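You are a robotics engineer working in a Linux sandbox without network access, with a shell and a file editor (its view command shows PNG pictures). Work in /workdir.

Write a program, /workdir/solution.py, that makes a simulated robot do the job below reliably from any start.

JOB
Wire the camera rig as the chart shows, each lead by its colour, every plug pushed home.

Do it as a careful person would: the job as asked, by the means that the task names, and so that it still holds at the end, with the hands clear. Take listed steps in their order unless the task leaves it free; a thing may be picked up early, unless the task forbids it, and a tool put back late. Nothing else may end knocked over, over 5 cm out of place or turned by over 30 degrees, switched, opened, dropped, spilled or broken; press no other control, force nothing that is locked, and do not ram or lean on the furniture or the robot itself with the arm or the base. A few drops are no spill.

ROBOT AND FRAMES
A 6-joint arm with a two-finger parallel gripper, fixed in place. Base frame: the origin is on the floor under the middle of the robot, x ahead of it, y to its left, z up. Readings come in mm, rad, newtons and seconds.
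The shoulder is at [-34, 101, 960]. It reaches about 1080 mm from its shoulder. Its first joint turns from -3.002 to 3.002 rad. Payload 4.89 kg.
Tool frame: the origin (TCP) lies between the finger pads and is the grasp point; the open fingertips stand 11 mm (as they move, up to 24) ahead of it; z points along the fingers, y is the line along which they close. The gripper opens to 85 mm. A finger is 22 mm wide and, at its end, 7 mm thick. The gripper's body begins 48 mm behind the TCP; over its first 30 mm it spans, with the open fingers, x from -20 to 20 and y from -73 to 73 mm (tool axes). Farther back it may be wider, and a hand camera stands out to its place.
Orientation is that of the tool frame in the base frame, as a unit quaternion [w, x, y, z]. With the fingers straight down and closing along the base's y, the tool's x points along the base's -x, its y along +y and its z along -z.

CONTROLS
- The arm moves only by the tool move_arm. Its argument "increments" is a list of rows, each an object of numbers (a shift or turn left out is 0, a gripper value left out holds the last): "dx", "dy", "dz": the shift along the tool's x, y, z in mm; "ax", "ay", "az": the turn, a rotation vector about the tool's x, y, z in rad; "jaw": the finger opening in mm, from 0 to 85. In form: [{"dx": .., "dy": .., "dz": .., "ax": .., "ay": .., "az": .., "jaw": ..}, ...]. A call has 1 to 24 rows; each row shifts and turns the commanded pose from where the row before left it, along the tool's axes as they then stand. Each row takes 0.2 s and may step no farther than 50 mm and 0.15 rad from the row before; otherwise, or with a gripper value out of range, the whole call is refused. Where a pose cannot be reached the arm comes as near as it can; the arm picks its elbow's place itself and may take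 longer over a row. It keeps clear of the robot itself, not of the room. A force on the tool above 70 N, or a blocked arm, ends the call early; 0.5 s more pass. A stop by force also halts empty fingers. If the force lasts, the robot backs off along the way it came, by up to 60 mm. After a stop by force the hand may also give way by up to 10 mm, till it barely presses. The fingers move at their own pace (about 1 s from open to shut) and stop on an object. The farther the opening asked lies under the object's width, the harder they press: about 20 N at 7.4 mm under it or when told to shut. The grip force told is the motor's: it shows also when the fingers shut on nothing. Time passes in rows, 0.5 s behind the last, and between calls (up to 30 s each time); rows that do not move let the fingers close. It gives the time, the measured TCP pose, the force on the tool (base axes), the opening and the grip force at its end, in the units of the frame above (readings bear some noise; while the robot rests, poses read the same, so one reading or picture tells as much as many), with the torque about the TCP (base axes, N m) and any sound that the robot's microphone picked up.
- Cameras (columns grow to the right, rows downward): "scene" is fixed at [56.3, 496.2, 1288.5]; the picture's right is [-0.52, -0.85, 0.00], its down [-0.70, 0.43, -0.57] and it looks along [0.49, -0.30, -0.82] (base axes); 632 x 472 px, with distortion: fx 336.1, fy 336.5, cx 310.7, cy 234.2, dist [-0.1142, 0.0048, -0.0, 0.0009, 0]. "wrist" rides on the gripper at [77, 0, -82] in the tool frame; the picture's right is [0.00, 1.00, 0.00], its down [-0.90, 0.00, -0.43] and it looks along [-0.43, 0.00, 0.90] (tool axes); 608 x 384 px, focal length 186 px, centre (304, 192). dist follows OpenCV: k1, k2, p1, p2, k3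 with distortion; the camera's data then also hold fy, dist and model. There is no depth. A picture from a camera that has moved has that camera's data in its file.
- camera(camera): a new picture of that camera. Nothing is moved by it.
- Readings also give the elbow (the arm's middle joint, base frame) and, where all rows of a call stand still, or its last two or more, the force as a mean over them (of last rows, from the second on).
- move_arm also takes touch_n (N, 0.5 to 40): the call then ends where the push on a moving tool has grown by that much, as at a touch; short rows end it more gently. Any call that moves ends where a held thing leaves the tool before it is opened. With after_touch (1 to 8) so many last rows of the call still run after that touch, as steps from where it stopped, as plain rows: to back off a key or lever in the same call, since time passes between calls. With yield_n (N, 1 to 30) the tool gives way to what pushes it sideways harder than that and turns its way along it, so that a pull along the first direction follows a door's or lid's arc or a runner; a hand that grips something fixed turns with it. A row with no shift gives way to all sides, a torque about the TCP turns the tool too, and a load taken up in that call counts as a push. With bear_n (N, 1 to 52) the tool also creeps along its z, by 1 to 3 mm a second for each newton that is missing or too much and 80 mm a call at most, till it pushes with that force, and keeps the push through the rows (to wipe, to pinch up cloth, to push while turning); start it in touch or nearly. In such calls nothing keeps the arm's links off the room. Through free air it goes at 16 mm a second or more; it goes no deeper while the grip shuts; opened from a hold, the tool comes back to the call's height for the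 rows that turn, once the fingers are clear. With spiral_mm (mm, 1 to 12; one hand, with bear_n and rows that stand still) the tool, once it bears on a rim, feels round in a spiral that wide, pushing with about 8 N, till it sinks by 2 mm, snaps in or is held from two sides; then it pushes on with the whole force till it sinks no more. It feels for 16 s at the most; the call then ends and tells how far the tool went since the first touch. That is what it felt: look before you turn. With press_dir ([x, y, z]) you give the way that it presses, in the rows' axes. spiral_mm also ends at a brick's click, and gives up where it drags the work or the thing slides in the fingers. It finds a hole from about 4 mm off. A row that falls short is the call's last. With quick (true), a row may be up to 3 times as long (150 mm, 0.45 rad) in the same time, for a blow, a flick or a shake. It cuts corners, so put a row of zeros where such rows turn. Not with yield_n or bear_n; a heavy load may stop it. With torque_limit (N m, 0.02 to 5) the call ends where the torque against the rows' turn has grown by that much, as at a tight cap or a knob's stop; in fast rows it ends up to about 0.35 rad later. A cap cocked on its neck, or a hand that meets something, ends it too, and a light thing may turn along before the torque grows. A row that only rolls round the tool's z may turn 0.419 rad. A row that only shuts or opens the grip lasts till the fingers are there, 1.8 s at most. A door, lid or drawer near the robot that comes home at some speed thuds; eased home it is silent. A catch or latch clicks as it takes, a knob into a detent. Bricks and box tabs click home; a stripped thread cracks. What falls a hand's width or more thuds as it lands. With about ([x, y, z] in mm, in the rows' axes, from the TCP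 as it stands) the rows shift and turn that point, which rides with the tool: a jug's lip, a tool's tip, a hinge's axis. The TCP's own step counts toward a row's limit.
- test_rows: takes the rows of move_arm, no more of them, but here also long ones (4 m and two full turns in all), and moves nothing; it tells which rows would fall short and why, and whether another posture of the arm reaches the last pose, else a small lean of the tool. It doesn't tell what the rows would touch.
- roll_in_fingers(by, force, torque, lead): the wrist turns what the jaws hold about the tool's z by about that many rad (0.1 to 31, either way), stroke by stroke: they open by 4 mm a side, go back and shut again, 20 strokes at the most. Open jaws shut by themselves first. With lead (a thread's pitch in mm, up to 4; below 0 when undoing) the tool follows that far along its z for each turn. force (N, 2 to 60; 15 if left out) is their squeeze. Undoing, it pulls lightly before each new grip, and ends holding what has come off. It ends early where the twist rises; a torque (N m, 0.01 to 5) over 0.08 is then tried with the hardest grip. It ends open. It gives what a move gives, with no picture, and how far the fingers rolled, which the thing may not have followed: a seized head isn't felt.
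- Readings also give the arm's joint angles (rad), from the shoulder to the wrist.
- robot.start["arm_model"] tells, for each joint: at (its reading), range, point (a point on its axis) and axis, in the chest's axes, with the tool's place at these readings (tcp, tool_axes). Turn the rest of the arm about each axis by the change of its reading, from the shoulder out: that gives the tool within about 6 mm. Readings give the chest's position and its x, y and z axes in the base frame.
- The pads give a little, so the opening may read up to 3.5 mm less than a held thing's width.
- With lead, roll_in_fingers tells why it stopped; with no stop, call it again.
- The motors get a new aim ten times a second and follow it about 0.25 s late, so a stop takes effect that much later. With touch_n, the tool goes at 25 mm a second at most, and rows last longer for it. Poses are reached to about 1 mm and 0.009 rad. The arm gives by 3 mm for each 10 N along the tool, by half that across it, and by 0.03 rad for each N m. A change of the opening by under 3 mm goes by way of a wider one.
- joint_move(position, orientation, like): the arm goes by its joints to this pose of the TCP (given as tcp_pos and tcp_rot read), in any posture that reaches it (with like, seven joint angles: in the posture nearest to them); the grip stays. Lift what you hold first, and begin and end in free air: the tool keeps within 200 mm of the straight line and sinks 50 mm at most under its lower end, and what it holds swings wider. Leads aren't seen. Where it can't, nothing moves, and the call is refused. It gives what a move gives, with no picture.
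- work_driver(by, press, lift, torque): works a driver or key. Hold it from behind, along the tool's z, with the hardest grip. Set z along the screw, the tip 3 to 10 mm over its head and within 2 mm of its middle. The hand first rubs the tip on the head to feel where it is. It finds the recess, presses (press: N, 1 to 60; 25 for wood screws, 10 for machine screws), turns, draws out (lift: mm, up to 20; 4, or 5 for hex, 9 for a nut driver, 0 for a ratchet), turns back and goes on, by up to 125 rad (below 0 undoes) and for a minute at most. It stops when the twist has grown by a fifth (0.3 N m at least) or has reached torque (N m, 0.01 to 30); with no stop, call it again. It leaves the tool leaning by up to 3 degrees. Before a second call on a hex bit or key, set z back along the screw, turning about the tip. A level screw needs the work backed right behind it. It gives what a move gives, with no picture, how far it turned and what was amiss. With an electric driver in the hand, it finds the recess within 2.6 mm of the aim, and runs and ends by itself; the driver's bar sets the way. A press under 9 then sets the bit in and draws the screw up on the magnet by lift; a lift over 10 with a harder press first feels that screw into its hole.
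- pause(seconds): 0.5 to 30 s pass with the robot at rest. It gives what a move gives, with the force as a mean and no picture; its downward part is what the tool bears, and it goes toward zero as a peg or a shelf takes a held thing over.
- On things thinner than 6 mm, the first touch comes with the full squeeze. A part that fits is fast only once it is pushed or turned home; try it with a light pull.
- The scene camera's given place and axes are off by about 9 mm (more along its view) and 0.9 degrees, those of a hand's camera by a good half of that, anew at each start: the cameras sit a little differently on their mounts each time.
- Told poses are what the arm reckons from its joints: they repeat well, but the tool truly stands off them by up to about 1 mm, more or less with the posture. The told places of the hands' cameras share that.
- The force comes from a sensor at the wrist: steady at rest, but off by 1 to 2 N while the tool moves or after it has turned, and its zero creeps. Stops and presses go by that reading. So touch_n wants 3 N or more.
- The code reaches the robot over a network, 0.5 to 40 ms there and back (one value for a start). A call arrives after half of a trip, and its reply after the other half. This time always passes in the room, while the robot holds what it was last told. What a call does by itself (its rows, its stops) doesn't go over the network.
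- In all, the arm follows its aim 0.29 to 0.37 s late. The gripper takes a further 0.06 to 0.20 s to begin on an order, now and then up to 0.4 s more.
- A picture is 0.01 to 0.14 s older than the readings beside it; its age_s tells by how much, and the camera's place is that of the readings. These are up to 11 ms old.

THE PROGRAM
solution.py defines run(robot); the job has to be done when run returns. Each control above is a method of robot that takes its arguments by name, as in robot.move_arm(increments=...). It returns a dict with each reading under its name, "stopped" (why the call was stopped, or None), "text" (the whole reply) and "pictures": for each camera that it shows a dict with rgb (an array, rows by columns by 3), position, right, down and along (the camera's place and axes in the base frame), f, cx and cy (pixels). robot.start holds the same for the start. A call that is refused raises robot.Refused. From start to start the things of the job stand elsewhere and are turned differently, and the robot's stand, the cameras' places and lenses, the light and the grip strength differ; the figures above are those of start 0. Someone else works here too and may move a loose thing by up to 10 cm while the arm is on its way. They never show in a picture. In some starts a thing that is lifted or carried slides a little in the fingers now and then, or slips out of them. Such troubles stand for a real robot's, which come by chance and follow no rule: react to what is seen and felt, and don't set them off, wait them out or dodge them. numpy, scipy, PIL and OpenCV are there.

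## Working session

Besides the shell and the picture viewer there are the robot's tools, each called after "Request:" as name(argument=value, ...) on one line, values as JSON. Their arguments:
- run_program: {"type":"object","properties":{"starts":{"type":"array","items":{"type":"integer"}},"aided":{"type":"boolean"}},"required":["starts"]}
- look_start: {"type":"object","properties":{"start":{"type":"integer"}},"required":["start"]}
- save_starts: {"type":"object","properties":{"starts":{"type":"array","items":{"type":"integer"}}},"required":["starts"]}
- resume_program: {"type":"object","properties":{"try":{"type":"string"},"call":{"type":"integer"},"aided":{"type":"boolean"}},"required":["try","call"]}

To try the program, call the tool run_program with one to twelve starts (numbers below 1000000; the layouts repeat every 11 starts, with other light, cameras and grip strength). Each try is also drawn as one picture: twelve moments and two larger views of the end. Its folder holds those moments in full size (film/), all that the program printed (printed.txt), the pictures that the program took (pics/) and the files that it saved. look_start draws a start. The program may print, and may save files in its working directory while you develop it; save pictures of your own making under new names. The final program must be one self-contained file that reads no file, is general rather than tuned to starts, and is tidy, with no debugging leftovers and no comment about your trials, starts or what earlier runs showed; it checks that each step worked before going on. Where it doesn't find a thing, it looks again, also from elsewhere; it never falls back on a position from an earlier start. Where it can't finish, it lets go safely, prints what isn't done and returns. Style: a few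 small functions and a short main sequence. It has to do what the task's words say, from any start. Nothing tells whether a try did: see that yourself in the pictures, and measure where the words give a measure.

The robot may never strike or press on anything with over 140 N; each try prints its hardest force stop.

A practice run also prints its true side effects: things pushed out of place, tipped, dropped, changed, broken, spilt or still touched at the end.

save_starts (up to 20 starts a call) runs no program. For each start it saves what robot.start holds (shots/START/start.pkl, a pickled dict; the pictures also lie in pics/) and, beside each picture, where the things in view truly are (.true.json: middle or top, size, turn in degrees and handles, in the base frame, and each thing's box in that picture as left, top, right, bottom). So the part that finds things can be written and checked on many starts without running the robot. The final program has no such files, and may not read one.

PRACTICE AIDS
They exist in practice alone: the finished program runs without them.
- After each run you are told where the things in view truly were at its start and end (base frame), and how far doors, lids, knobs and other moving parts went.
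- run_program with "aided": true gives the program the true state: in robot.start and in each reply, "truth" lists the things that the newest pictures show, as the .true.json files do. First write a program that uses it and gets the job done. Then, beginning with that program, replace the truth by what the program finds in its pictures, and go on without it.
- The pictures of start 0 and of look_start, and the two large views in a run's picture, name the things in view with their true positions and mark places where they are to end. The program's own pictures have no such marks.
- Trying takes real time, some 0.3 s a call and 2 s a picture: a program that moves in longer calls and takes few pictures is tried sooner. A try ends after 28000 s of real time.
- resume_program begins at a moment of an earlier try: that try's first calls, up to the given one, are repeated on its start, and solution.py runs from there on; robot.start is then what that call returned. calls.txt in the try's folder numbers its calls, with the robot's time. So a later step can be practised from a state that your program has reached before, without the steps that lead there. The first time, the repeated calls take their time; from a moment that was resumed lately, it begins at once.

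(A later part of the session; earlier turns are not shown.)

```bash
cd /workdir; ls; wc -l src/*; cat src/a_head.py src/b_arm.py src/c_rig.py src/d_scene.py
```

```text
base.py
cal1.npy
e1.py
e2.py
e3.py
e4.py
e5.py
g1.py
g2.py
g3.py
g4.py
g5.py
g6.py
lg.py
lib.py
mk.sh
mont.py
pics
rec.py
runs
shots
show.py
solution.py
src
start0
survey.pkl
sv.py
t1.py
t2.py
t3.py
t4.py
t5.py
t6.py
t7.py
t8.py
t9.py
v
z.py
   53 src/a_head.py
  108 src/b_arm.py
  116 src/c_rig.py
  119 src/d_scene.py
   27 src/dev.py
  211 src/e_plugs.py
  253 src/f_plan.py
  354 src/g_do.py
 1241 total
"""Wire the camera rig as its chart shows.

Lengths are in mm, angles in rad.  A tool pose is (x, y, z, yaw, lean): at yaw 0 the hand
camera is on the robot's side, and a positive lean tips the hand away from its camera.
"""
import cv2
import numpy as np
from scipy.ndimage import map_coordinates
from scipy.optimize import least_squares
from scipy.spatial import cKDTree
from scipy.spatial.transform import Rotation

UP = np.array([0.0, 0.0, 1.0])
SHOULDER = np.array([60.0, 0.0, 960.0])
FINGER_REACH, FINGER_HALF = 24.0, 11.0
WIDE, AJAR = 85.0, 23.0

# The rig, from the middle of the hub's top: x towards the devices, y to the left.
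SOCKETS = np.array([[0, y, 0] for y in (125, 75, 25, -25, -75, -125)]
                   + [[130, y, 20.2] for y in (142, 94, 24, -24, -94, -142)], float)
SQUARE = 23.7
HUB_HEIGHT = 44.0
RIG_BOXES = np.array([[[-44, -182, -50], [178, 182, -37]],     # plate
                      [[-30, -159, -50], [30, 159, 0]],        # hub
                      [[99, -48, -50], [162, 48, 20]],         # strobe
                      [[99, 69, -50], [162, 167, 20]],         # cameras
                      [[99, -167, -50], [162, -69, 20]],
                      [[82, -140, -30], [99, 140, 10]]], float)  # lenses
TABLE_DEPTH, TABLE_HALF = 550, 550
CHART_FOOT, CHART_HALF, CHART_TOP, CHART_LEAN = 330, 212, 265, 0.53

HUES = {"red": (-15, 11), "orange": (11, 33), "yellow": (33, 65),
        "green": (95, 165), "blue": (203, 240), "purple": (245, 295)}
BLADED = ("blue", "green")
PIN_LENGTH = {"red": 10, "orange": 14, "yellow": 14, "green": 9, "blue": 9, "purple": 14}
PIN_SPAN = {"red": 3.2, "orange": 2.2, "yellow": 2.2, "green": 6.5, "blue": 6.5, "purple": 2.2}


def turn(x=0.0, y=0.0, z=0.0):
    return Rotation.from_rotvec([x, y, z]).as_matrix()


def wrap(angle):
    return (angle + np.pi) % (2 * np.pi) - np.pi


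def flat(angle):
    return np.array([np.cos(angle), np.sin(angle), 0.0])


def tool_axes(pose):
    return turn(z=pose[3]) @ turn(y=pose[4]) @ np.diag([-1.0, 1.0, -1.0])


# ---------------------------------------------------------------- the arm and its camera

class View:
    """A picture with the true place and axes of the camera that took it."""

    def __init__(self, picture, mount):
        self.rgb = picture["rgb"].astype(np.float32)
        self.f = picture["f"]
        self.middle = np.array([picture["cx"], picture["cy"]]) - 0.5
        self.told = (np.array(picture["position"]),
                     np.column_stack([picture["right"], picture["down"], picture["along"]]))
        self.remount(mount)

    def remount(self, mount):
        place, axes = self.told
        self.place, self.axes = place + axes @ mount[:3], axes @ turn(*mount[3:6])

    def pixels(self, points):
        d = (np.asarray(points) - self.place) @ self.axes
        return d[..., :2] / np.maximum(d[..., 2:], 1.0) * self.f + self.middle

    def rays(self, pixels):
        d = (np.asarray(pixels, float) - self.middle) / self.f
        return np.concatenate([d, np.ones_like(d[..., :1])], -1) @ self.axes.T

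    def on_level(self, pixels, z):
        d = self.rays(pixels)
        return self.place + d * (z - self.place[2]) / d[..., 2:]


def sample(image, pixels, outside=0.0):
    return map_coordinates(image, [pixels[..., 1], pixels[..., 0]], order=1, cval=outside)


class Arm:
    """Moves the tool through poses and keeps the newest readings."""

    def __init__(self, robot):
        self.robot = robot
        self.mount = np.zeros(6)
        self.aim, self.shortfalls = np.eye(3), 0
        self.read(robot.start)

    def read(self, reply):
        w, x, y, z = reply["tcp_rot"]
        self.reply = reply
        self.place = np.array(reply["tcp_pos"], float)
        self.axes = Rotation.from_quat([x, y, z, w]).as_matrix()
        self.width = reply["width"]
        self.short = "out of reach" in reply.get("text", "")
        if self.short or "measured" in str(reply.get("stopped")) or np.abs(self.axes - self.aim).max() > 0.04:
            self.aim = self.axes
        side = self.aim[:, 1]
        yaw = np.arctan2(-side[0], side[1])
        lean = np.arctan2(-self.aim[:, 2] @ flat(yaw), -self.aim[2, 2])
        about = reply["joint angles"][0] - reply["joint angles"][6]
        self.pose = np.array([*self.place, about + wrap(yaw - about), lean])
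        return not reply.get("stopped")

    def move(self, *poses, step=46.0, jaw=None, rest=0, **options):
        """Go through the poses, as near as the arm reaches, and rest for so many rows; False if stopped."""
        poses = [*poses, *poses[-1:] * rest]
        while poses:
            poses = between([self.pose, *poses], step)
            rows, place = [], self.place
            for pose in poses[:24]:
                goal = tool_axes(pose)
                change = [*(self.aim.T @ (pose[:3] - place)), *Rotation.from_matrix(self.aim.T @ goal).as_rotvec()]
                rows.append(dict(zip(("dx", "dy", "dz", "ax", "ay", "az"), map(float, change))))
                place, self.aim = pose[:3], goal
            if jaw is not None:
                rows[0]["jaw"] = jaw
            if not self.read(self.robot.move_arm(increments=rows, **options)):
                return False
            if self.short:
                self.shortfalls += 1
                nearest = np.argmin([stride(pose - self.pose) for pose in poses[:24]])
                poses = poses[nearest + 2:] if self.shortfalls % 12 else []
            else:
                poses = poses[24:]
        return True

    def jaw(self, opening):
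        self.read(self.robot.move_arm(increments=[{"jaw": opening}]))

    def feel_in(self):
        """Bear straight down, feel round for a hole and push into it."""
        self.read(self.robot.move_arm(increments=[{"dx": 0.0}] * 3, bear_n=22, spiral_mm=5,
                                      press_dir=(-self.axes[2]).tolist()))

    def look(self):
        return View(self.robot.camera(camera="wrist")["pictures"]["wrist"], self.mount)


def stride(change):
    """The length of a change of pose, with 0.0028 rad counting as a mm."""
    return max(np.linalg.norm(change[:3]), np.linalg.norm(change[3:]) / 0.0028)


def between(poses, step):
    """The poses after the first, filled in to steps of that length."""
    filled = []
    for a, b in zip(poses, poses[1:]):
        change = np.asarray(b, float) - a
        count = max(1, int(np.ceil(stride(change) / step - 0.05)))
        filled += [a + change * (k + 1) / count for k in range(count)]
    return filled

# ---------------------------------------------------------------- finding the rig

def sharpen_corners(grey, corners):
    """Move the four sides of a bright quadrangle onto its edges."""
    along, out = np.linspace(0.2, 0.8, 7), np.arange(-2.5, 2.6, 0.25)
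    lines = []
    for a, b in zip(corners, np.roll(corners, -1, 0)):
        normal = np.array([b[1] - a[1], a[0] - b[0]]) / (np.linalg.norm(b - a) + 1e-9)
        normal *= np.sign(normal @ (a - corners.mean(0)))
        profile = sample(grey, a + along[:, None, None] * (b - a) + out[:, None] * normal)
        fall = np.clip(-np.diff(profile, axis=1), 0, None) ** 2
        slope, offset = np.polyfit(along, fall @ (out[1:] - 0.125) / (fall.sum(1) + 1e-6), 1)
        lines.append(np.cross([*(a + offset * normal), 1], [*(b + (offset + slope) * normal), 1]))
    meets = np.cross(np.roll(lines, 1, 0), lines)
    return meets[:, :2] / (meets[:, 2:] + 1e-12)


def white_squares(view):
    """The sockets' white squares: their corners in the picture and in the room."""
    grey = view.rgb.min(2)
    smooth, window = cv2.GaussianBlur(grey, (0, 0), 0.8), np.ones((15, 15), np.uint8)
    high, low = cv2.dilate(smooth, window), cv2.erode(smooth, window)
    bright = ((grey > (high + low) / 2) & (high > 1.6 * low + 10)).astype(np.uint8)
    found = []
    for outline in cv2.findContours(bright, cv2.RETR_LIST, cv2.CHAIN_APPROX_NONE)[0]:
        area, hull = -cv2.contourArea(outline, True), cv2.convexHull(outline)
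        if not 60 < area < 4000 or len(hull) < 4:
            continue
        corners = cv2.approxPolyN(hull.astype(np.float32), 4).reshape(-1, 2)
        if len(corners) != 4 or area < 0.85 * cv2.contourArea(corners):
            continue
        corners = sharpen_corners(grey, sharpen_corners(grey, corners.astype(float)))
        if not np.all(view.rays(corners)[:, 2] < -0.2):
            continue
        unit = view.on_level(corners, view.place[2] - 1) - view.place
        sides = np.linalg.norm(unit - np.roll(unit, 1, 0), axis=1)
        diagonals = np.linalg.norm(unit[:2] - unit[2:], axis=1) / np.sqrt(2)
        if np.ptp([*sides, *diagonals]) < 0.13 * sides.mean():
            found.append((corners, view.place + unit * SQUARE / sides.mean()))
    return found


def guess_rig(view):
    """A first place (x, y, z, yaw) of the rig from one picture, or None."""
    squares = white_squares(view)
    best, most = None, 6
    for pixels, room in squares:
        for z in room[0, 2] + np.array([-12, -6, 0, 6, 12]):
            hub, top = (np.array([view.on_level(p, level).mean(0) for p, _ in squares])
                        for level in (z, z + SOCKETS[6, 2]))
            start = view.on_level(pixels, z).mean(0)
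            for end in hub:
                gaps = np.linalg.norm(end - start) / 50
                yaw = wrap(np.arctan2(*(end - start)[1::-1]) + np.pi / 2)
                if gaps < 2.5 or abs(gaps - round(gaps)) > 0.1 or abs(yaw) > 0.8:
                    continue
                for first in range(6 - round(gaps)):
                    places = (SOCKETS - SOCKETS[first]) @ turn(z=yaw).T + start
                    misses = [np.linalg.norm((hub if k < 6 else top) - place, axis=1).min()
                              for k, place in enumerate(places)]
                    score = np.clip(1.2 - np.array(misses) / 15, 0, 1).sum()
                    if score > most:
                        best, most = np.array([*places[:6].mean(0), yaw]), score
    return best


def matched_corners(view, rig, reach):
    """Pairs of a square's corners on the rig and in the picture."""
    axes, pairs = turn(z=rig[3]), []
    for pixels, _ in white_squares(view):
        for socket in SOCKETS:
            local = (view.on_level(pixels, rig[2] + socket[2]) - rig[:3]) @ axes
            spread = local - local.mean(0)
            if np.linalg.norm(local.mean(0) - socket) < reach and np.abs(np.abs(spread[:, :2]) - 12).max() < 2.5:
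                pairs += zip(socket + np.sign(spread) * [SQUARE / 2, SQUARE / 2, 0], pixels)
    return tuple(map(np.array, zip(*pairs))) if pairs else (np.zeros((0, 3)), np.zeros((0, 2)))


def fit_rig_and_mount(views, rig, mount):
    """Adjust the rig's place and the camera's seat on the hand to all the squares seen."""
    def misses(x):
        out = [x[4:7] / 30, x[7:] / 0.05]
        for view, (local, pixels) in zip(views, matches):
            view.remount(x[4:])
            out.append((view.pixels(local @ turn(z=x[3]).T + x[:3]) - pixels).ravel())
        return np.concatenate(out)

    x = np.concatenate([rig, mount])
    for reach in (22, 6):
        matches = [matched_corners(view, x[:4], reach) for view in views]
        x = least_squares(misses, x, loss="soft_l1", f_scale=0.4, x_scale=[1, 1, 1, 0.005] + [1] * 3 + [0.005] * 3).x
        left = misses(x)
    good = sum(len(local) >= 12 for local, _ in matches) >= 4 and np.median(np.abs(left)) < 0.5
    print("cal", x.round(4), [len(m[0]) // 4 for m in matches], left.std())  # DEV
    return (x[:4], x[4:]) if good else None


def find_rig(arm):
    """Find the rig, then measure it and the camera's seat from several sides."""
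    for x, y, z in ((620, 120, 1010), (680, 60, 980), (560, 200, 980), (600, -120, 1030), (600, 360, 1030)):
        arm.move([x, y, z, 0, 0], jaw=WIDE, rest=1)
        views = [arm.look()]
        rig = guess_rig(views[0])
        if rig is None:
            continue
        for offset in ([40, 0, 115, 1.2, 0], [40, 0, 115, -1.2, 0], [40, 0, 100, 0, -0.5],
                       [70, 0, 115, 0, 0.35], [60, 0, 115, 0, 0]):
            arm.move(np.add([*rig, 0], offset), rest=2)
            views.append(arm.look())
        fitted = fit_rig_and_mount(views, rig, arm.mount)
        if fitted:
            rig, arm.mount = fitted
            return rig, views
    return None, None


# ---------------------------------------------------------------- the table, the rig and the chart

class Scene:
    """Where the fixed things stand, and the colour cast of the light."""

    def __init__(self, rig, views):
        self.origin, self.yaw, self.axes = rig[:3], rig[3], turn(z=rig[3])
        self.sockets = self.room(SOCKETS)
        self.table = rig[2] - HUB_HEIGHT
        whites = self.room((SOCKETS[:, None] + [[7, 7, 0], [-7, 7, 0], [7, -7, 0], [-7, -7, 0]]).reshape(-1, 3))
        white = np.nanmedian([[sample(v.rgb[..., c], v.pixels(whites), np.nan) for v in views]
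                              for c in range(3)], axis=(1, 2))
        self.gain = (160 / white).astype(np.float32)
        self.front, self.middle = self.table_edges(views)
        self.wiring, self.plugged = None, {}

    def room(self, local):
        return np.asarray(local) @ self.axes.T + self.origin

    def local(self, points):
        return (np.asarray(points) - self.origin) @ self.axes

    def filled_sockets(self, colour):
        return [k for k in self.wiring[colour] if k in self.plugged]

    def empty_sockets(self, colour):
        return [k for k in self.wiring[colour] if k not in self.plugged]

    def table_edges(self, views):
        """The x of the table's front edge and the y of its middle."""
        def steps(xs, ys, axis):
            grid = np.stack(np.broadcast_arrays(xs[:, None], ys[None], self.table), -1)
            total = 0
            for view in views:
                top = np.log(sample(view.rgb[..., 2], view.pixels(grid), np.nan) + 20)
                top = np.moveaxis(top, axis, 0)
                total = total + np.percentile(np.nan_to_num(top[6:] - top[:-6]), (35, 65), axis=1)
            return np.maximum(total[0], -total[1])

        xs = self.origin[0] + np.arange(-230.0, -70.0)
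        front = xs[3 + np.argmax(steps(xs, self.origin[1] + np.arange(-400.0, 400.0, 8), 0))]
        ys = self.origin[1] + np.arange(-90.0, 90.0)
        xs = front + np.arange(20.0, 260.0, 6)
        both = steps(xs, ys + TABLE_HALF, 1) + steps(xs, ys - TABLE_HALF, 1)
        return front, ys[3 + np.argmax(both)]

    def chart_point(self, left, up):
        """A point on the chart's face, from the middle of its foot."""
        return np.stack(np.broadcast_arrays(self.front + CHART_FOOT + up * np.sin(CHART_LEAN), self.middle + left,
                                            self.table + up * np.cos(CHART_LEAN)), -1)

    def edge_distance(self, points):
        return np.minimum(TABLE_DEPTH / 2 - np.abs(points[..., 0] - self.front - TABLE_DEPTH / 2),
                          TABLE_HALF - np.abs(points[..., 1] - self.middle))

    def rig_distance(self, points, boxes=None):
        boxes = RIG_BOXES if boxes is None else boxes
        local = self.local(points)[..., None, :]
        outside = np.maximum(boxes[:, 0] - local, local - boxes[:, 1])
        return (np.linalg.norm(np.maximum(outside, 0), axis=-1) + np.minimum(outside.max(-1), 0)).min(-1)

    def chart_distance(self, points):
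        d = points - self.chart_point(0, 0)
        face = np.maximum(d[..., 2] * np.sin(CHART_LEAN) - d[..., 0] * np.cos(CHART_LEAN), -d[..., 0])
        outside = np.stack([face, np.abs(d[..., 1]) - CHART_HALF, d[..., 2] - CHART_TOP], -1)
        return np.linalg.norm(np.maximum(outside, 0), axis=-1) + np.minimum(outside.max(-1), 0)

    def before_chart(self, view, points, margin=0.0):
        """Which of the points the chart doesn't hide."""
        sight = points + np.linspace(0.02, 1, 20)[:, None, None] * (view.place - points)
        return self.chart_distance(sight).min(0) > margin

    def surface(self, view, pixels, above=0.0):
        """Where the rays meet the table or the rig, raised by `above`, and which box they meet (-1: none)."""
        rays = view.rays(pixels)
        rays[..., 2] = np.minimum(rays[..., 2], -1e-3)
        depth = (self.table + above - view.place[2]) / rays[..., 2]
        which = np.full(depth.shape, -1)
        start, local = self.local(view.place - above * UP), rays @ self.axes + 1e-9
        for k, box in enumerate(RIG_BOXES):
            low, high = (box[0] - start) / local, (box[1] - start) / local
            enter, leave = np.minimum(low, high).max(-1), np.maximum(low, high).min(-1)
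            nearer = (enter < leave) & (enter > 0) & (enter < depth)
            depth, which = np.where(nearer, enter, depth), np.where(nearer, k, which)
        return view.place + rays * depth[..., None], which


def hue_maps(rgb):
    """Hue in degrees, colourfulness and saturation of a white-balanced picture."""
    hue, saturation, _ = cv2.split(cv2.cvtColor(cv2.GaussianBlur(rgb, (0, 0), 0.7), cv2.COLOR_RGB2HSV))
    return hue, np.ptp(rgb, axis=2), saturation


def hue_match(hue, colour):
    low, high = HUES[colour]
    return (hue - low) % 360 < high - low


def read_chart(scene, view):
    """For each colour, the numbers of its device socket and its hub socket; None if unclear."""
    grid = scene.chart_point(np.arange(200.0, -200.0, -1)[None], np.arange(60.0, 260.0)[:, None])
    pixels = view.pixels(grid).astype(np.float32)
    hue, chroma, saturation = hue_maps(cv2.remap(view.rgb * scene.gain, pixels, None, cv2.INTER_LINEAR))
    lines = {}
    for colour in HUES:
        mask = (hue_match(hue, colour) & (saturation > 0.24) & (chroma > 20)).astype(np.uint8)
        depth = cv2.GaussianBlur(mask * chroma, (0, 0), 3)
        peaks = np.argwhere((depth == cv2.dilate(depth, np.ones((21, 21)))) & (depth > 0.45 * depth.max()))
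        pairs = [(a, b) for a in peaks for b in peaks if b[0] - a[0] > 90]
        if not pairs:
            return None
        lines[colour] = max(pairs, key=lambda pair: min(depth[tuple(end)] for end in pair))
    ends = np.array(list(lines.values()))
    if np.ptp(ends[..., 0], axis=0).max() > 20 or np.diff(np.sort(ends[..., 1], 0), axis=0).min() < 25:
        return None
    ranks = ends[..., 1].argsort(0).argsort(0)
    return {colour: (int(6 + device), int(hub)) for colour, (hub, device) in zip(lines, ranks)}
```

```bash
cd /workdir; cat src/e_plugs.py src/f_plan.py
```

```text
# ---------------------------------------------------------------- seeing plugs

BODY_CORNERS = np.array([[x * (13 - a), y * (7 - b), z * (7 - c)] for x in (-1, 1) for y in (-1, 1)
                         for z in (-1, 1) for a, b, c in 0.9 * (1 - np.eye(3))])


class Plug:
    """A plug as seen: the middle of its body, its heading, how far the pin dips, its roll."""

    def __init__(self, colour, state, misfit=0.0):
        self.colour, self.state, self.misfit = colour, np.array(state, float), misfit
        self.place, self.heading = self.state[:3], wrap(self.state[3])
        self.dip, self.roll = self.state[4], wrap(4 * self.state[5]) / 4
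        self.axes = turn(z=self.heading) @ turn(y=self.dip) @ turn(x=self.roll)

    def points(self, local):
        return np.asarray(local, float) @ self.axes.T + self.place

    def __repr__(self):  # DEV
        return "%s %s m%.3f" % (self.colour, np.r_[self.place, np.degrees([self.heading, self.dip, self.roll])].round(1), self.misfit)  # DEV


def colour_maps(scene, view):
    """For each colour, how much of each pixel it covers (0 to 1)."""
    if not hasattr(view, "covers"):
        rgb = view.rgb * scene.gain
        hue, chroma, saturation = hue_maps(rgb)
        grid = np.stack(np.meshgrid(*(np.arange(0.0, n, 2) for n in hue.shape[::-1])), -1)
        housing = np.isin(scene.surface(view, grid)[1], (3, 4)).astype(np.uint8)
        housing = cv2.dilate(cv2.resize(housing, hue.shape[::-1]), np.ones((5, 5))) > 0
        soft_hue, _, soft_saturation = hue_maps(cv2.GaussianBlur(rgb, (0, 0), 1.0))
        view.covers, view.dark = {}, cv2.GaussianBlur(rgb.max(2), (0, 0), 0.7) < 42
        for colour in HUES:
            match = hue_match(hue, colour) & (chroma > 6)
            if colour == "blue":
                match &= ~housing | (soft_hue + 30 * soft_saturation > 232.5)
            amount = cv2.GaussianBlur(np.where(match, chroma, 0), (0, 0), 0.5)
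            strong = amount * (saturation > (0.45 if colour in ("red", "orange", "yellow") else 0.24))
            level = cv2.dilate(strong, cv2.getStructuringElement(cv2.MORPH_ELLIPSE, (5, 5)))
            view.covers[colour] = np.clip(amount / np.maximum(level, 16), 0, 1) * (level > 13)
    return view.covers


def hull_depth(corners, pixels):
    """How far, in pixels, each pixel lies inside the convex hull of the corners."""
    hull = corners[cv2.convexHull(corners.astype(np.float32), returnPoints=False)[:, 0]]
    sides = np.roll(hull, -1, 0) - hull
    inward = np.column_stack([-sides[:, 1], sides[:, 0]]) / (np.linalg.norm(sides, axis=1, keepdims=True) + 1e-9)
    return (pixels @ inward.T - (hull * inward).sum(1)).min(1)


def rod_depth(view, ends, radii, pixels):
    """The same for a round, tapering rod."""
    a, b = view.pixels(ends)
    part = np.clip((pixels - a) @ (b - a) / ((b - a) @ (b - a) + 1e-9), 0, 1)
    radius = (radii[0] + part * (radii[1] - radii[0])) * view.f / ((ends[0] - view.place) @ view.axes[:, 2])
    return radius - np.linalg.norm(pixels - a - part[:, None] * (b - a), axis=1)


class Patch:
    """The pixels round a plug in one picture."""

    def __init__(self, scene, view, colour, place, radius=32):
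        covers = colour_maps(scene, view)
        self.view, self.scale = view, view.f / max((place - view.place) @ view.axes[:, 2], 40)
        u, v = view.pixels(place)
        reach = radius * self.scale * np.hypot(1, np.linalg.norm([u, v] - view.middle) / view.f)
        rows, columns = np.indices(view.dark.shape)
        hidden = view.dark | (sum(covers[c] for c in HUES if c != colour) > 0.4)
        use = (np.hypot(columns - u, rows - v) < reach) & (~hidden | (covers[colour] > 0.5))
        self.pixels = np.column_stack([columns[use], rows[use]]).astype(float)
        self.cover = np.clip(covers[colour][use] * 1.25 - 0.125, 0, 1)

    def misses(self, plug, blur):
        """The plug's outline, softened by `blur` mm, against the colour seen."""
        view, soft = self.view, max(0.35, blur * self.scale)
        depth = np.maximum(hull_depth(view.pixels(plug.points(BODY_CORNERS)), self.pixels),
                           rod_depth(view, plug.points([[-13, 0, 0], [-22, 0, 0]]), (3.8, 2.7), self.pixels))
        misses = 0.5 + 0.5 * np.tanh(depth / soft / 2) - self.cover
        pin = rod_depth(view, plug.points([[15, 0, 0], [22, 0, 0]]), (PIN_SPAN[plug.colour],) * 2, self.pixels)
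        in_front = (view.place - plug.points([13, 0, 0])) @ plug.axes[:, 0] > 0
        return misses * (1 - in_front * np.clip(pin + 0.5, 0, 1) * (misses > 0)) / self.scale


def fit_plug(patches, guess, slack, blurs=(1.5, 0.2)):
    """Fit a plug to the patches; `slack` is how far it may be off: ahead, aside, up, heading, dip, roll."""
    free = np.flatnonzero(slack)
    slack = np.asarray(slack, float)[free]

    def plug_at(x):
        change = np.zeros(6)
        change[free] = x * slack
        change[:3] = turn(z=guess.heading) @ change[:3]
        return Plug(guess.colour, guess.state + change)

    def misses(x, blur):
        return np.concatenate([patch.misses(plug_at(x), blur) for patch in patches] + [x])

    x = np.zeros(len(free))
    for blur in blurs:
        x = least_squares(lambda y: misses(y - 1, blur), x + 1, diff_step=0.004, max_nfev=14, ftol=1e-3).x - 1
    plug = plug_at(x)
    plug.misfit = np.sum(misses(x, blurs[-1]) ** 2) / len(patches) / 400
    return plug


def filled(scene, view, plug):
    """The share of a plug's body that shows its colour."""
    inner = np.array([[x, y, 0] for x in (-9, -4.5, 0, 4.5, 9) for y in (-4, 0, 4)])
    return np.mean(sample(colour_maps(scene, view)[plug.colour], view.pixels(plug.points(inner))) > 0.5)


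def standing(scene, colour, socket):
    return Plug(colour, [*scene.sockets[socket] + 13 * UP, scene.yaw, np.pi / 2, 0])


def thick_places(scene, view, colour):
    """Where a colour shows on the table in a patch as thick as a plug, the thickest first."""
    mask = (colour_maps(scene, view)[colour] > 0.5).astype(np.uint8)
    thickness = cv2.GaussianBlur(cv2.distanceTransform(mask, cv2.DIST_L2, 5), (0, 0), 1.0)
    peaks = np.argwhere((thickness == cv2.dilate(thickness, np.ones((5, 5)))) & (thickness > 1.4))
    peaks = peaks[np.argsort(-thickness[tuple(peaks.T)])]
    pixels = peaks[:, ::-1].astype(float)
    places, boxes = scene.surface(view, pixels, 7.0)
    radii = thickness[tuple(peaks.T)] * ((places - view.place) @ view.axes[:, 2]) / view.f
    good = (radii > 4.2) & (radii < 18) & (boxes < 1) & (scene.edge_distance(places) > -5)
    for socket in scene.filled_sockets(colour):
        good &= rod_depth(view, scene.sockets[socket] + [0 * UP, 35 * UP], (10, 10), pixels) < 0
    return places[good & scene.before_chart(view, places)]


def spot_plugs(scene, views, colour):
    """The loose plugs of a colour in pictures from above, taken as lying flat."""
    sights = [(view, place) for view in views for place in thick_places(scene, view, colour)]
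    plugs = []
    for view, place in sorted(sights, key=lambda s: (s[1] - s[0].place) @ s[0].axes[:, 2] // 40
                              + np.linalg.norm(s[1] - s[0].place) // 40):
        if any(np.linalg.norm(place - plug.place) < 13 for plug in plugs):
            continue
        patches = [Patch(scene, view, colour, place)]
        turned = [Plug(colour, [*place, heading, 0, 0]) for heading in np.arange(12) * np.pi / 6]
        turned.sort(key=lambda plug: np.sum(patches[0].misses(plug, 1.0) ** 2))
        fits = [fit_plug(patches, plug, [6, 6, 0, 0.5, 0, 0]) for plug in turned[:3]]
        plug = min(fits, key=lambda plug: plug.misfit)
        if filled(scene, view, plug) > 0.6 and all(np.linalg.norm(plug.place - p.place) > 11 for p in plugs):
            plugs.append(plug)
    return plugs


def lead_masks(scene, view):
    """For each colour, the pixels of the table that differ from its plain top by that hue."""
    grid = np.stack(np.meshgrid(*(np.arange(0.0, n, 2) for n in view.rgb.shape[1::-1])), -1)
    points, boxes = scene.surface(view, grid, 3.0)
    table = (boxes < 0) & (scene.edge_distance(points) > 10) & (np.abs(points - view.place)[..., 1] < 290)
    table[table] = scene.before_chart(view, points[table], 16)
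    table = (cv2.resize(table.astype(np.uint8), view.rgb.shape[1::-1]) > 0) & (view.rgb.max(2) > 35)
    rgb = view.rgb / np.median(view.rgb[table], 0) * 160 if table.any() else view.rgb
    hue, chroma, _ = hue_maps(cv2.GaussianBlur(rgb, (0, 0), 0.6))
    strong = table & (chroma > np.maximum(13, 0.5 * cv2.dilate(chroma, np.ones((5, 5)))))
    masks = {}
    for colour in HUES:
        _, labels, stats, _ = cv2.connectedComponentsWithStats((strong & hue_match(hue, colour)).astype(np.uint8))
        masks[colour] = ((labels > 0) & (stats[labels, cv2.CC_STAT_AREA] > 14)).astype(np.uint8)
    return masks


class Leads:
    """The leads as seen from above: points on each, and how often other leads lie across it."""

    def __init__(self, scene, views):
        self.scene, self.views = scene, views
        self.points, self.covered = {}, {}
        masks = [lead_masks(scene, view) for view in views]
        for colour in HUES:
            self.points[colour] = np.vstack([view.on_level(np.argwhere(mask[colour])[:, ::-1], scene.table + 3)
                                             for view, mask in zip(views, masks)])
            best = max(masks, key=lambda mask: mask[colour].sum())
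            own, others = best[colour], sum(best.values()) - best[colour]
            bridged = own | (cv2.dilate(others, np.ones((5, 5))) & cv2.dilate(own, np.ones((9, 9))))
            groups = cv2.connectedComponents(bridged)[1]
            self.covered[colour] = cv2.connectedComponents(own)[0] - 1 - len(set(groups[own > 0]))

    def space(self, colour, around, reach):
        """A function that tells the free space at places, once the lead within `reach` of `around` is gone."""
        own = self.points[colour][np.linalg.norm(self.points[colour] - around, axis=1) > reach]
        tree = cKDTree(np.vstack([own, SHOULDER, *(self.points[c] for c in HUES if c != colour)])[:, :2])
        scene = self.scene
        return lambda places: np.min([tree.query(places[..., :2])[0], scene.edge_distance(places) - 10,
                                      scene.rig_distance(places) - 15, scene.chart_distance(places) - 15], 0)


def crowding(scene, views, plug, along, heights):
    """How much of the room for the fingers beside a plug is taken, at those heights from its middle."""
    spots = np.array([[x, side * y, z] for x in np.arange(*along, 1.5) for side in (-1, 1)
                      for y in np.arange(11.5, 20, 1.5) for z in heights])
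    spots = plug.place + spots @ turn(z=plug.heading).T
    taken = [np.min([sample(colour_maps(scene, view)[colour], view.pixels(spots)) for view in views], 0)
             for colour in HUES]
    return np.mean(np.max(taken, 0) > 0.6)


def blade_on_edge(hold, views):
    """Whether the held plug's blade stands across the line of the jaws, by where its edges show."""
    def edges(view, y):
        spots = [[x, side * (y + out), 0] for x in (16, 17.5, 19, 20.5) for side in (-1, 1) for out in (-1.1, 1.1)]
        shades = np.log(sample(view.rgb.mean(2), hold.view.pixels(hold.seen.points(spots))) + 12).reshape(4, 2, 2)
        return np.abs(np.diff(shades, axis=2).mean(0)).min()

    print("   blade", *("%.2f/%.2f" % (edges(view, 2.3), edges(view, 6.1)) for view in views))  # DEV
    return sum(edges(view, 2.3) - edges(view, 6.1) for view in views) > 0

# ---------------------------------------------------------------- reach and clearance

def arm_links(pose):
    """The wrist's and the forearm's joints at a pose, or None where the arm can't take it."""
    axes = tool_axes(pose)
    wrist = pose[:3] - 242.1 * axes[:, 2]
    x, y, z = wrist - SHOULDER
    if np.hypot(x, y) < 290:
        return None
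    pan = np.arctan2(y, x) - np.arcsin(134 / np.hypot(x, y))
    tip, swing, spin = Rotation.from_matrix(turn(z=pose[3] - pan) @ turn(y=pose[4])).as_euler("YXZ")
    link = 100 * (np.cos(tip) * flat(pan) - np.sin(tip) * UP)
    out, up = (wrist - link - SHOULDER) @ flat(pan), z - link[2]
    if not 260 < np.hypot(out, up) < 800 or abs(spin) > 2.88 or abs(pose[3] - pan - spin) > 2 or abs(swing) > 1.25:
        return None
    bend = np.arccos((out ** 2 + up ** 2 - 425 ** 2 - 392 ** 2) / (2 * 425 * 392))
    lift = np.arctan2(out, up) - np.arctan2(392 * np.sin(bend), 425 + 392 * np.cos(bend))
    if not -1.0 < lift + bend - tip < 4.6:
        return None
    elbow = SHOULDER + 425 * (np.sin(lift) * flat(pan) + np.cos(lift) * UP)
    forearm = wrist - link - 127 * flat(pan + np.pi / 2)
    return np.array([wrist, wrist - link, forearm, 0.75 * forearm + 0.25 * elbow, (forearm + elbow) / 2])


def hand_balls(opening):
    """Balls (x, y, z, radius) in the tool frame that fill the hand; the first twelve are the fingers."""
    half = opening / 2
    fingers = [[x, side * (half + 3.5), z, 4] for x in (-7.5, 7.5) for side in (-1, 1) for z in (20, 5, -10)]
    links = [[0, side * y, z, r] for side in (-1, 1)
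             for y, z, r in ((half + 14, -26, 16), (half / 2 + 34, -48, 17), (46, -72, 22))]
    body = [[0, 0, -64, 24], [0, 0, -100, 40], [0, 0, -140, 42], [0, 0, -190, 46], [86, 0, -92, 28], [55, 0, -112, 22]]
    return np.array(fingers + links + body, float)


def clearance(scene, pose, opening, cables=0.0):
    """The least gap between the robot and the fixed things; below zero where the pose won't do.

    Plugs in their sockets count as fixed, with `cables` mm of their cables.
    """
    links = arm_links(pose)
    if links is None:
        return -100.0
    balls = hand_balls(opening)
    places = np.vstack([balls[:, :3] @ tool_axes(pose).T + pose[:3], links])
    radii = np.concatenate([balls[:, 3], [64, 64, 60, 48, 48]])
    posts = [[SOCKETS[k] - [8, 8, 0], SOCKETS[k] + [8, 8, 38 + cables]] for k in scene.plugged]
    gaps = np.minimum(scene.rig_distance(places, np.array([*RIG_BOXES, *posts])),
                      np.minimum(scene.chart_distance(places), scene.front + TABLE_DEPTH - places[:, 0]) - 10)
    gaps[12:] = np.minimum(gaps[12:], places[12:, 2] - scene.table)
    return (gaps - radii).min()


def with_yaws(pose):
    """The same pose with each winding of the wrist."""
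    return [np.array([*pose[:3], wrap(pose[3]) + k * 2 * np.pi, pose[4]]) for k in (0, -1, 1)]


def best_winding(scene, pose, opening, cables=0.0):
    """The pose, wound so that the wrist can take it, and its clearance."""
    return max(((p, clearance(scene, p, opening, cables)) for p in with_yaws(pose)), key=lambda pair: pair[1])


def raised(pose, by):
    return np.asarray(pose, float) + [0, 0, by, 0, 0]


def route(scene, start, goal, opening, height):
    """Poses that lead up from the start, across at least that high over the table, and down to the goal."""
    ways = []
    for extra in (0, 50, 110):
        z = max(start[2], goal[2], scene.table + height) + extra
        first, last = raised(start, z - start[2]), raised(goal, z - goal[2])
        upright = [np.array([*first[:4], 0]), np.array([*last[:4], 0])]
        nearer = [p - [70, 0, 0, 0, 0] for p in upright]
        home = np.array([scene.origin[0], (first[1] + last[1]) / 2, z, (first[3] + last[3]) / 2, 0])
        ways += [[first, *via, last, goal] for via in ([], upright[:1], upright[1:], upright, nearer, [home])]

    def worst(way):
        return min(clearance(scene, pose, opening, 35) for pose in between(way[:-1], 35)[1:] + way[-2:-1])

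    return next((way for way in ways if worst(way) > 10), None) or max(ways, key=worst)


def travel(arm, scene, goal, opening, height, **options):
    """Take the empty hand to a pose, over the rig's cables where it has to cross them."""
    goal = best_winding(scene, np.array(goal, float), opening)[0]
    if scene.rig_distance(np.linspace(arm.place, goal[:3], 20) * [1, 1, 0] + scene.table * UP).min() < 40:
        height = max(height, 185)
    return arm.move(*route(scene, arm.pose, goal, opening, height), jaw=opening, rest=1, **options)


class Hold:
    """How a plug sits in the fingers."""

    def __init__(self, plug, place, axes):
        self.colour = plug.colour
        self.place, pin = axes.T @ (plug.place - place) * [1, 0, 1], axes.T @ plug.axes[:, 0] * [1, 0, 1]
        self.reversed = pin[0] < 0
        self.lean = np.arctan2(pin[2], abs(pin[0])) * (-1 if self.reversed else 1)
        self.tip = self.place + (13 + PIN_LENGTH[plug.colour]) * pin / np.linalg.norm(pin)
        self.view = self.seen = self.on_edge = self.home = None

    def lying(self, place, heading):
        """The tool pose at which the plug lies level there."""
        pose = np.array([0, 0, 0, heading + (0 if self.reversed else np.pi), self.lean])
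        pose[:3] = place - tool_axes(pose) @ self.place
        return pose

    def upright(self, tip, yaw):
        """The tool pose at which the plug points down with its tip there."""
        pose = np.array([0, 0, 0, yaw, self.lean - np.pi / 2])
        pose[:3] = tip - tool_axes(pose) @ self.tip
        return pose


def grip_pose(plug, lean, reverse=False, under=4.5):
    """The tool pose with the finger ends behind the body's front and that far under its middle."""
    angle = lean + plug.dip
    ahead = 10 - FINGER_REACH * np.sin(angle) - FINGER_HALF * np.cos(angle) if lean else 0.0
    place = plug.place + ahead * flat(plug.heading)
    place[2] += FINGER_REACH * np.cos(lean) + FINGER_HALF * np.sin(lean) - under
    return np.array([*place, plug.heading + (0 if reverse else np.pi), lean])


def planned_hold(plug, pose):
    return Hold(plug, pose[:3], tool_axes(pose))


def entry_yaw(scene, hold, socket, on_edge, wish=0.0):
    """The best yaw of the hand for pushing the held plug into a socket, and the clearance there."""
    turns = np.arange(-5, 6) * np.pi / 8
    if hold.colour in BLADED:
        turns = [-np.pi / 2, np.pi / 2] if on_edge else [0.0]
    home = scene.sockets[socket] - (PIN_LENGTH[hold.colour] - 4) * UP

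    def gaps(yaw):
        return [clearance(scene, hold.upright(home, yaw), AJAR, cables) for cables in (0, 35)]

    def merit(yaw):
        hard, soft = gaps(yaw)
        return 5 * min(hard, 5) + min(soft, 5) - 4 * abs(yaw - wish)

    yaw = max(scene.yaw + np.array(turns), key=merit)
    return yaw, gaps(yaw)[0]


def tilt_for(scene, plug, margin=4.0):
    """A lean of the hand at which it can grip the plug and also push it into its socket, or None."""
    for lean in (1.1, 0.95, 0.8):
        pose = grip_pose(plug, lean)
        if best_winding(scene, pose, AJAR, 25)[1] > margin and best_winding(scene, raised(pose, 60), AJAR)[1] > 0:
            hold = planned_hold(plug, pose)
            if all(entry_yaw(scene, hold, socket, on_edge)[1] > 1 for socket in scene.empty_sockets(plug.colour)
                   for on_edge in {True, plug.colour not in BLADED}):
                return lean
    return None


def table_spots(scene):
    xs, ys = np.arange(40.0, 350, 12), np.arange(-500.0, 501, 12)
    return np.array([[scene.front + x, scene.middle + y, scene.table + 7] for x in xs for y in ys])


def easy_to_grip(scene, colour, place, heading, play):
    """Whether the leaning hand could take a plug from there, also with the plug turned by `play`."""
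    plugs = [Plug(colour, [*place, heading + off, 0, 0]) for off in (0, -play, play)]
    return (arm_links(np.array([*place + 110 * UP, 0, 0])) is not None
            and all(best_winding(scene, grip_pose(plug, 1.0), AJAR, 25)[1] > 10 for plug in plugs))


def resting_places(scene, leads, plug):
    """Free places and headings to which a plug could be shifted for a leaning grip, the best first."""
    space, spots = leads.space(plug.colour, plug.place, 70), table_spots(scene)
    spots = spots[space(spots) > 14]
    choices = []
    for heading in plug.heading + np.arange(-9, 10) * 0.3:
        way = flat(heading)
        merit = np.min([space(spots + 12 * way) + 4, space(spots - 5 * way), space(spots - 25 * way) + 4,
                        np.full(len(spots), 36)], 0)
        merit -= 0.05 * np.linalg.norm(spots - plug.place, axis=1) + 3 * abs(heading - plug.heading)
        for socket in scene.filled_sockets(plug.colour):
            tail = spots - 45 * way - scene.sockets[socket]
            length = np.linalg.norm(tail[:, :2], axis=1)
            merit -= np.clip(length - 270, 0, None) + 20 * np.clip(-0.2 - tail @ way / length, 0, None)
        choices += [(merit[k], spots[k], heading) for k in np.argsort(-merit)[:60]]
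    choices.sort(key=lambda choice: -choice[0])
    return ((place, heading) for _, place, heading in choices if easy_to_grip(scene, plug.colour, place, heading, 0.2))


def landing_place(scene, leads, colour):
    """Where a lead's second plug can lie while the first goes into the hub: a merit and the place."""
    spots = table_spots(scene)
    local, socket = scene.local(spots), min(scene.wiring[colour])
    away = spots - scene.sockets[socket]
    merit = np.minimum(leads.space(colour, spots[0], np.inf)(spots), 55)
    merit -= np.clip(np.abs(np.linalg.norm(away[:, :2], axis=1) - 295) - 20, 0, None)
    merit -= np.clip(270 - np.abs(local[:, 1]), 0, None) + 0.3 * np.clip(np.abs(local[:, 0] - 80) - 40, 0, None)
    loose = [leads.points[other] for other in HUES if other != colour and scene.empty_sockets(other)]
    loose = scene.local(np.vstack([*loose, SHOULDER]))
    loose = loose[np.abs(loose[:, 0] - 70) < 110, 1]
    for side in (-1, 1):
        loop_end = side * SOCKETS[list(scene.wiring[colour]), 1].mean() + 150
        merit[side * local[:, 1] > 0] -= 25 * (np.sum((side * loose > 0) & (side * loose < loop_end)) > 30)
    best = np.argsort(-merit)[:25]
    merit[best] += [8 * easy_to_grip(scene, colour, spots[k], np.arctan2(away[k, 1], away[k, 0]), 0.2) for k in best]
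    return merit.max(), spots[merit.argmax()]


def aloft(scene, place, height, yaw, lean):
    """A pose that high over the table and within reach, for a cable to hang down over a place."""
    outward = np.arctan2(place[1], place[0])
    for nearer in range(0, 200, 20):
        for part in (0, 0.3, 0.6, 1):
            turned = yaw + part * (outward - yaw)
            pose = np.array([*place + (scene.table + height - place[2]) * UP, turned, lean])
            pose[:3] -= nearer * flat(outward) + 35 * flat(turned) * bool(lean)
            if arm_links(pose) is not None:
                return pose
    return pose


def cable_places(scene, leads, colour):
    """Places where a lead's cable could be taken from above, with its heading there, the best first."""
    view = leads.views[len(leads.views) // 2]
    seen = {}
    for other in HUES:
        points, boxes = scene.surface(view, np.argwhere(colour_maps(scene, view)[other] > 0.6)[:, ::-1].astype(float), 3)
        on_rig = (boxes >= 0) & ((other != "blue") | (boxes < 3)) & scene.before_chart(view, points)
        seen[other] = np.vstack([leads.points[other], points[on_rig]])
    own, others = seen.pop(colour), np.vstack(list(seen.values()))
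    plugs = np.vstack([SHOULDER, *(thick_places(scene, view, colour) for view in leads.views)])
    choices = []
    for place in own[::max(1, len(own) // 250)]:
        near = own[np.linalg.norm(own - place, axis=1) < 13]
        spread, axes = np.linalg.eigh(np.cov(near[:, :2].T, ddof=0))
        if spread[0] < 5 and spread[1] > 30:
            place, heading = near.mean(0), np.arctan2(axes[1, 1], axes[0, 1])
            mine, theirs = (np.abs((points - place) @ turn(z=heading)) for points in (own, others))
            taken = np.sum((mine[:, 0] < 15) & (np.abs(mine[:, 1] - 14) < 8)) + np.sum((theirs[:, :2] < [15, 22]).all(1))
            from_plug = np.linalg.norm(plugs - place, axis=1).min()
            choices.append((taken + 0.05 * min(abs(from_plug - 55), 120) + 0.1 * (place[2] - scene.table), place, heading))
    return [(place, heading) for _, place, heading in sorted(choices, key=lambda choice: choice[0])]


def free_stretch(scene, leads, colour):
    """The two ends of the freest stretch of the table, 170 mm long."""
    spots = table_spots(scene)
    space = leads.space(colour, spots[0], np.inf)
    spots = spots[(space(spots) > 25) & (spots[:, 0] < 820)]
    lines = np.array([np.linspace(spots + 170 * flat(angle), spots, 4) for angle in np.arange(-3, 4) * np.pi / 6])
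    lines = lines.transpose(0, 2, 1, 3).reshape(-1, 4, 3)
    return lines[np.argmax(np.minimum(space(lines), 70) @ [1, 0.3, 0.3, 1] + space(lines).min(1))][[0, -1]]
```

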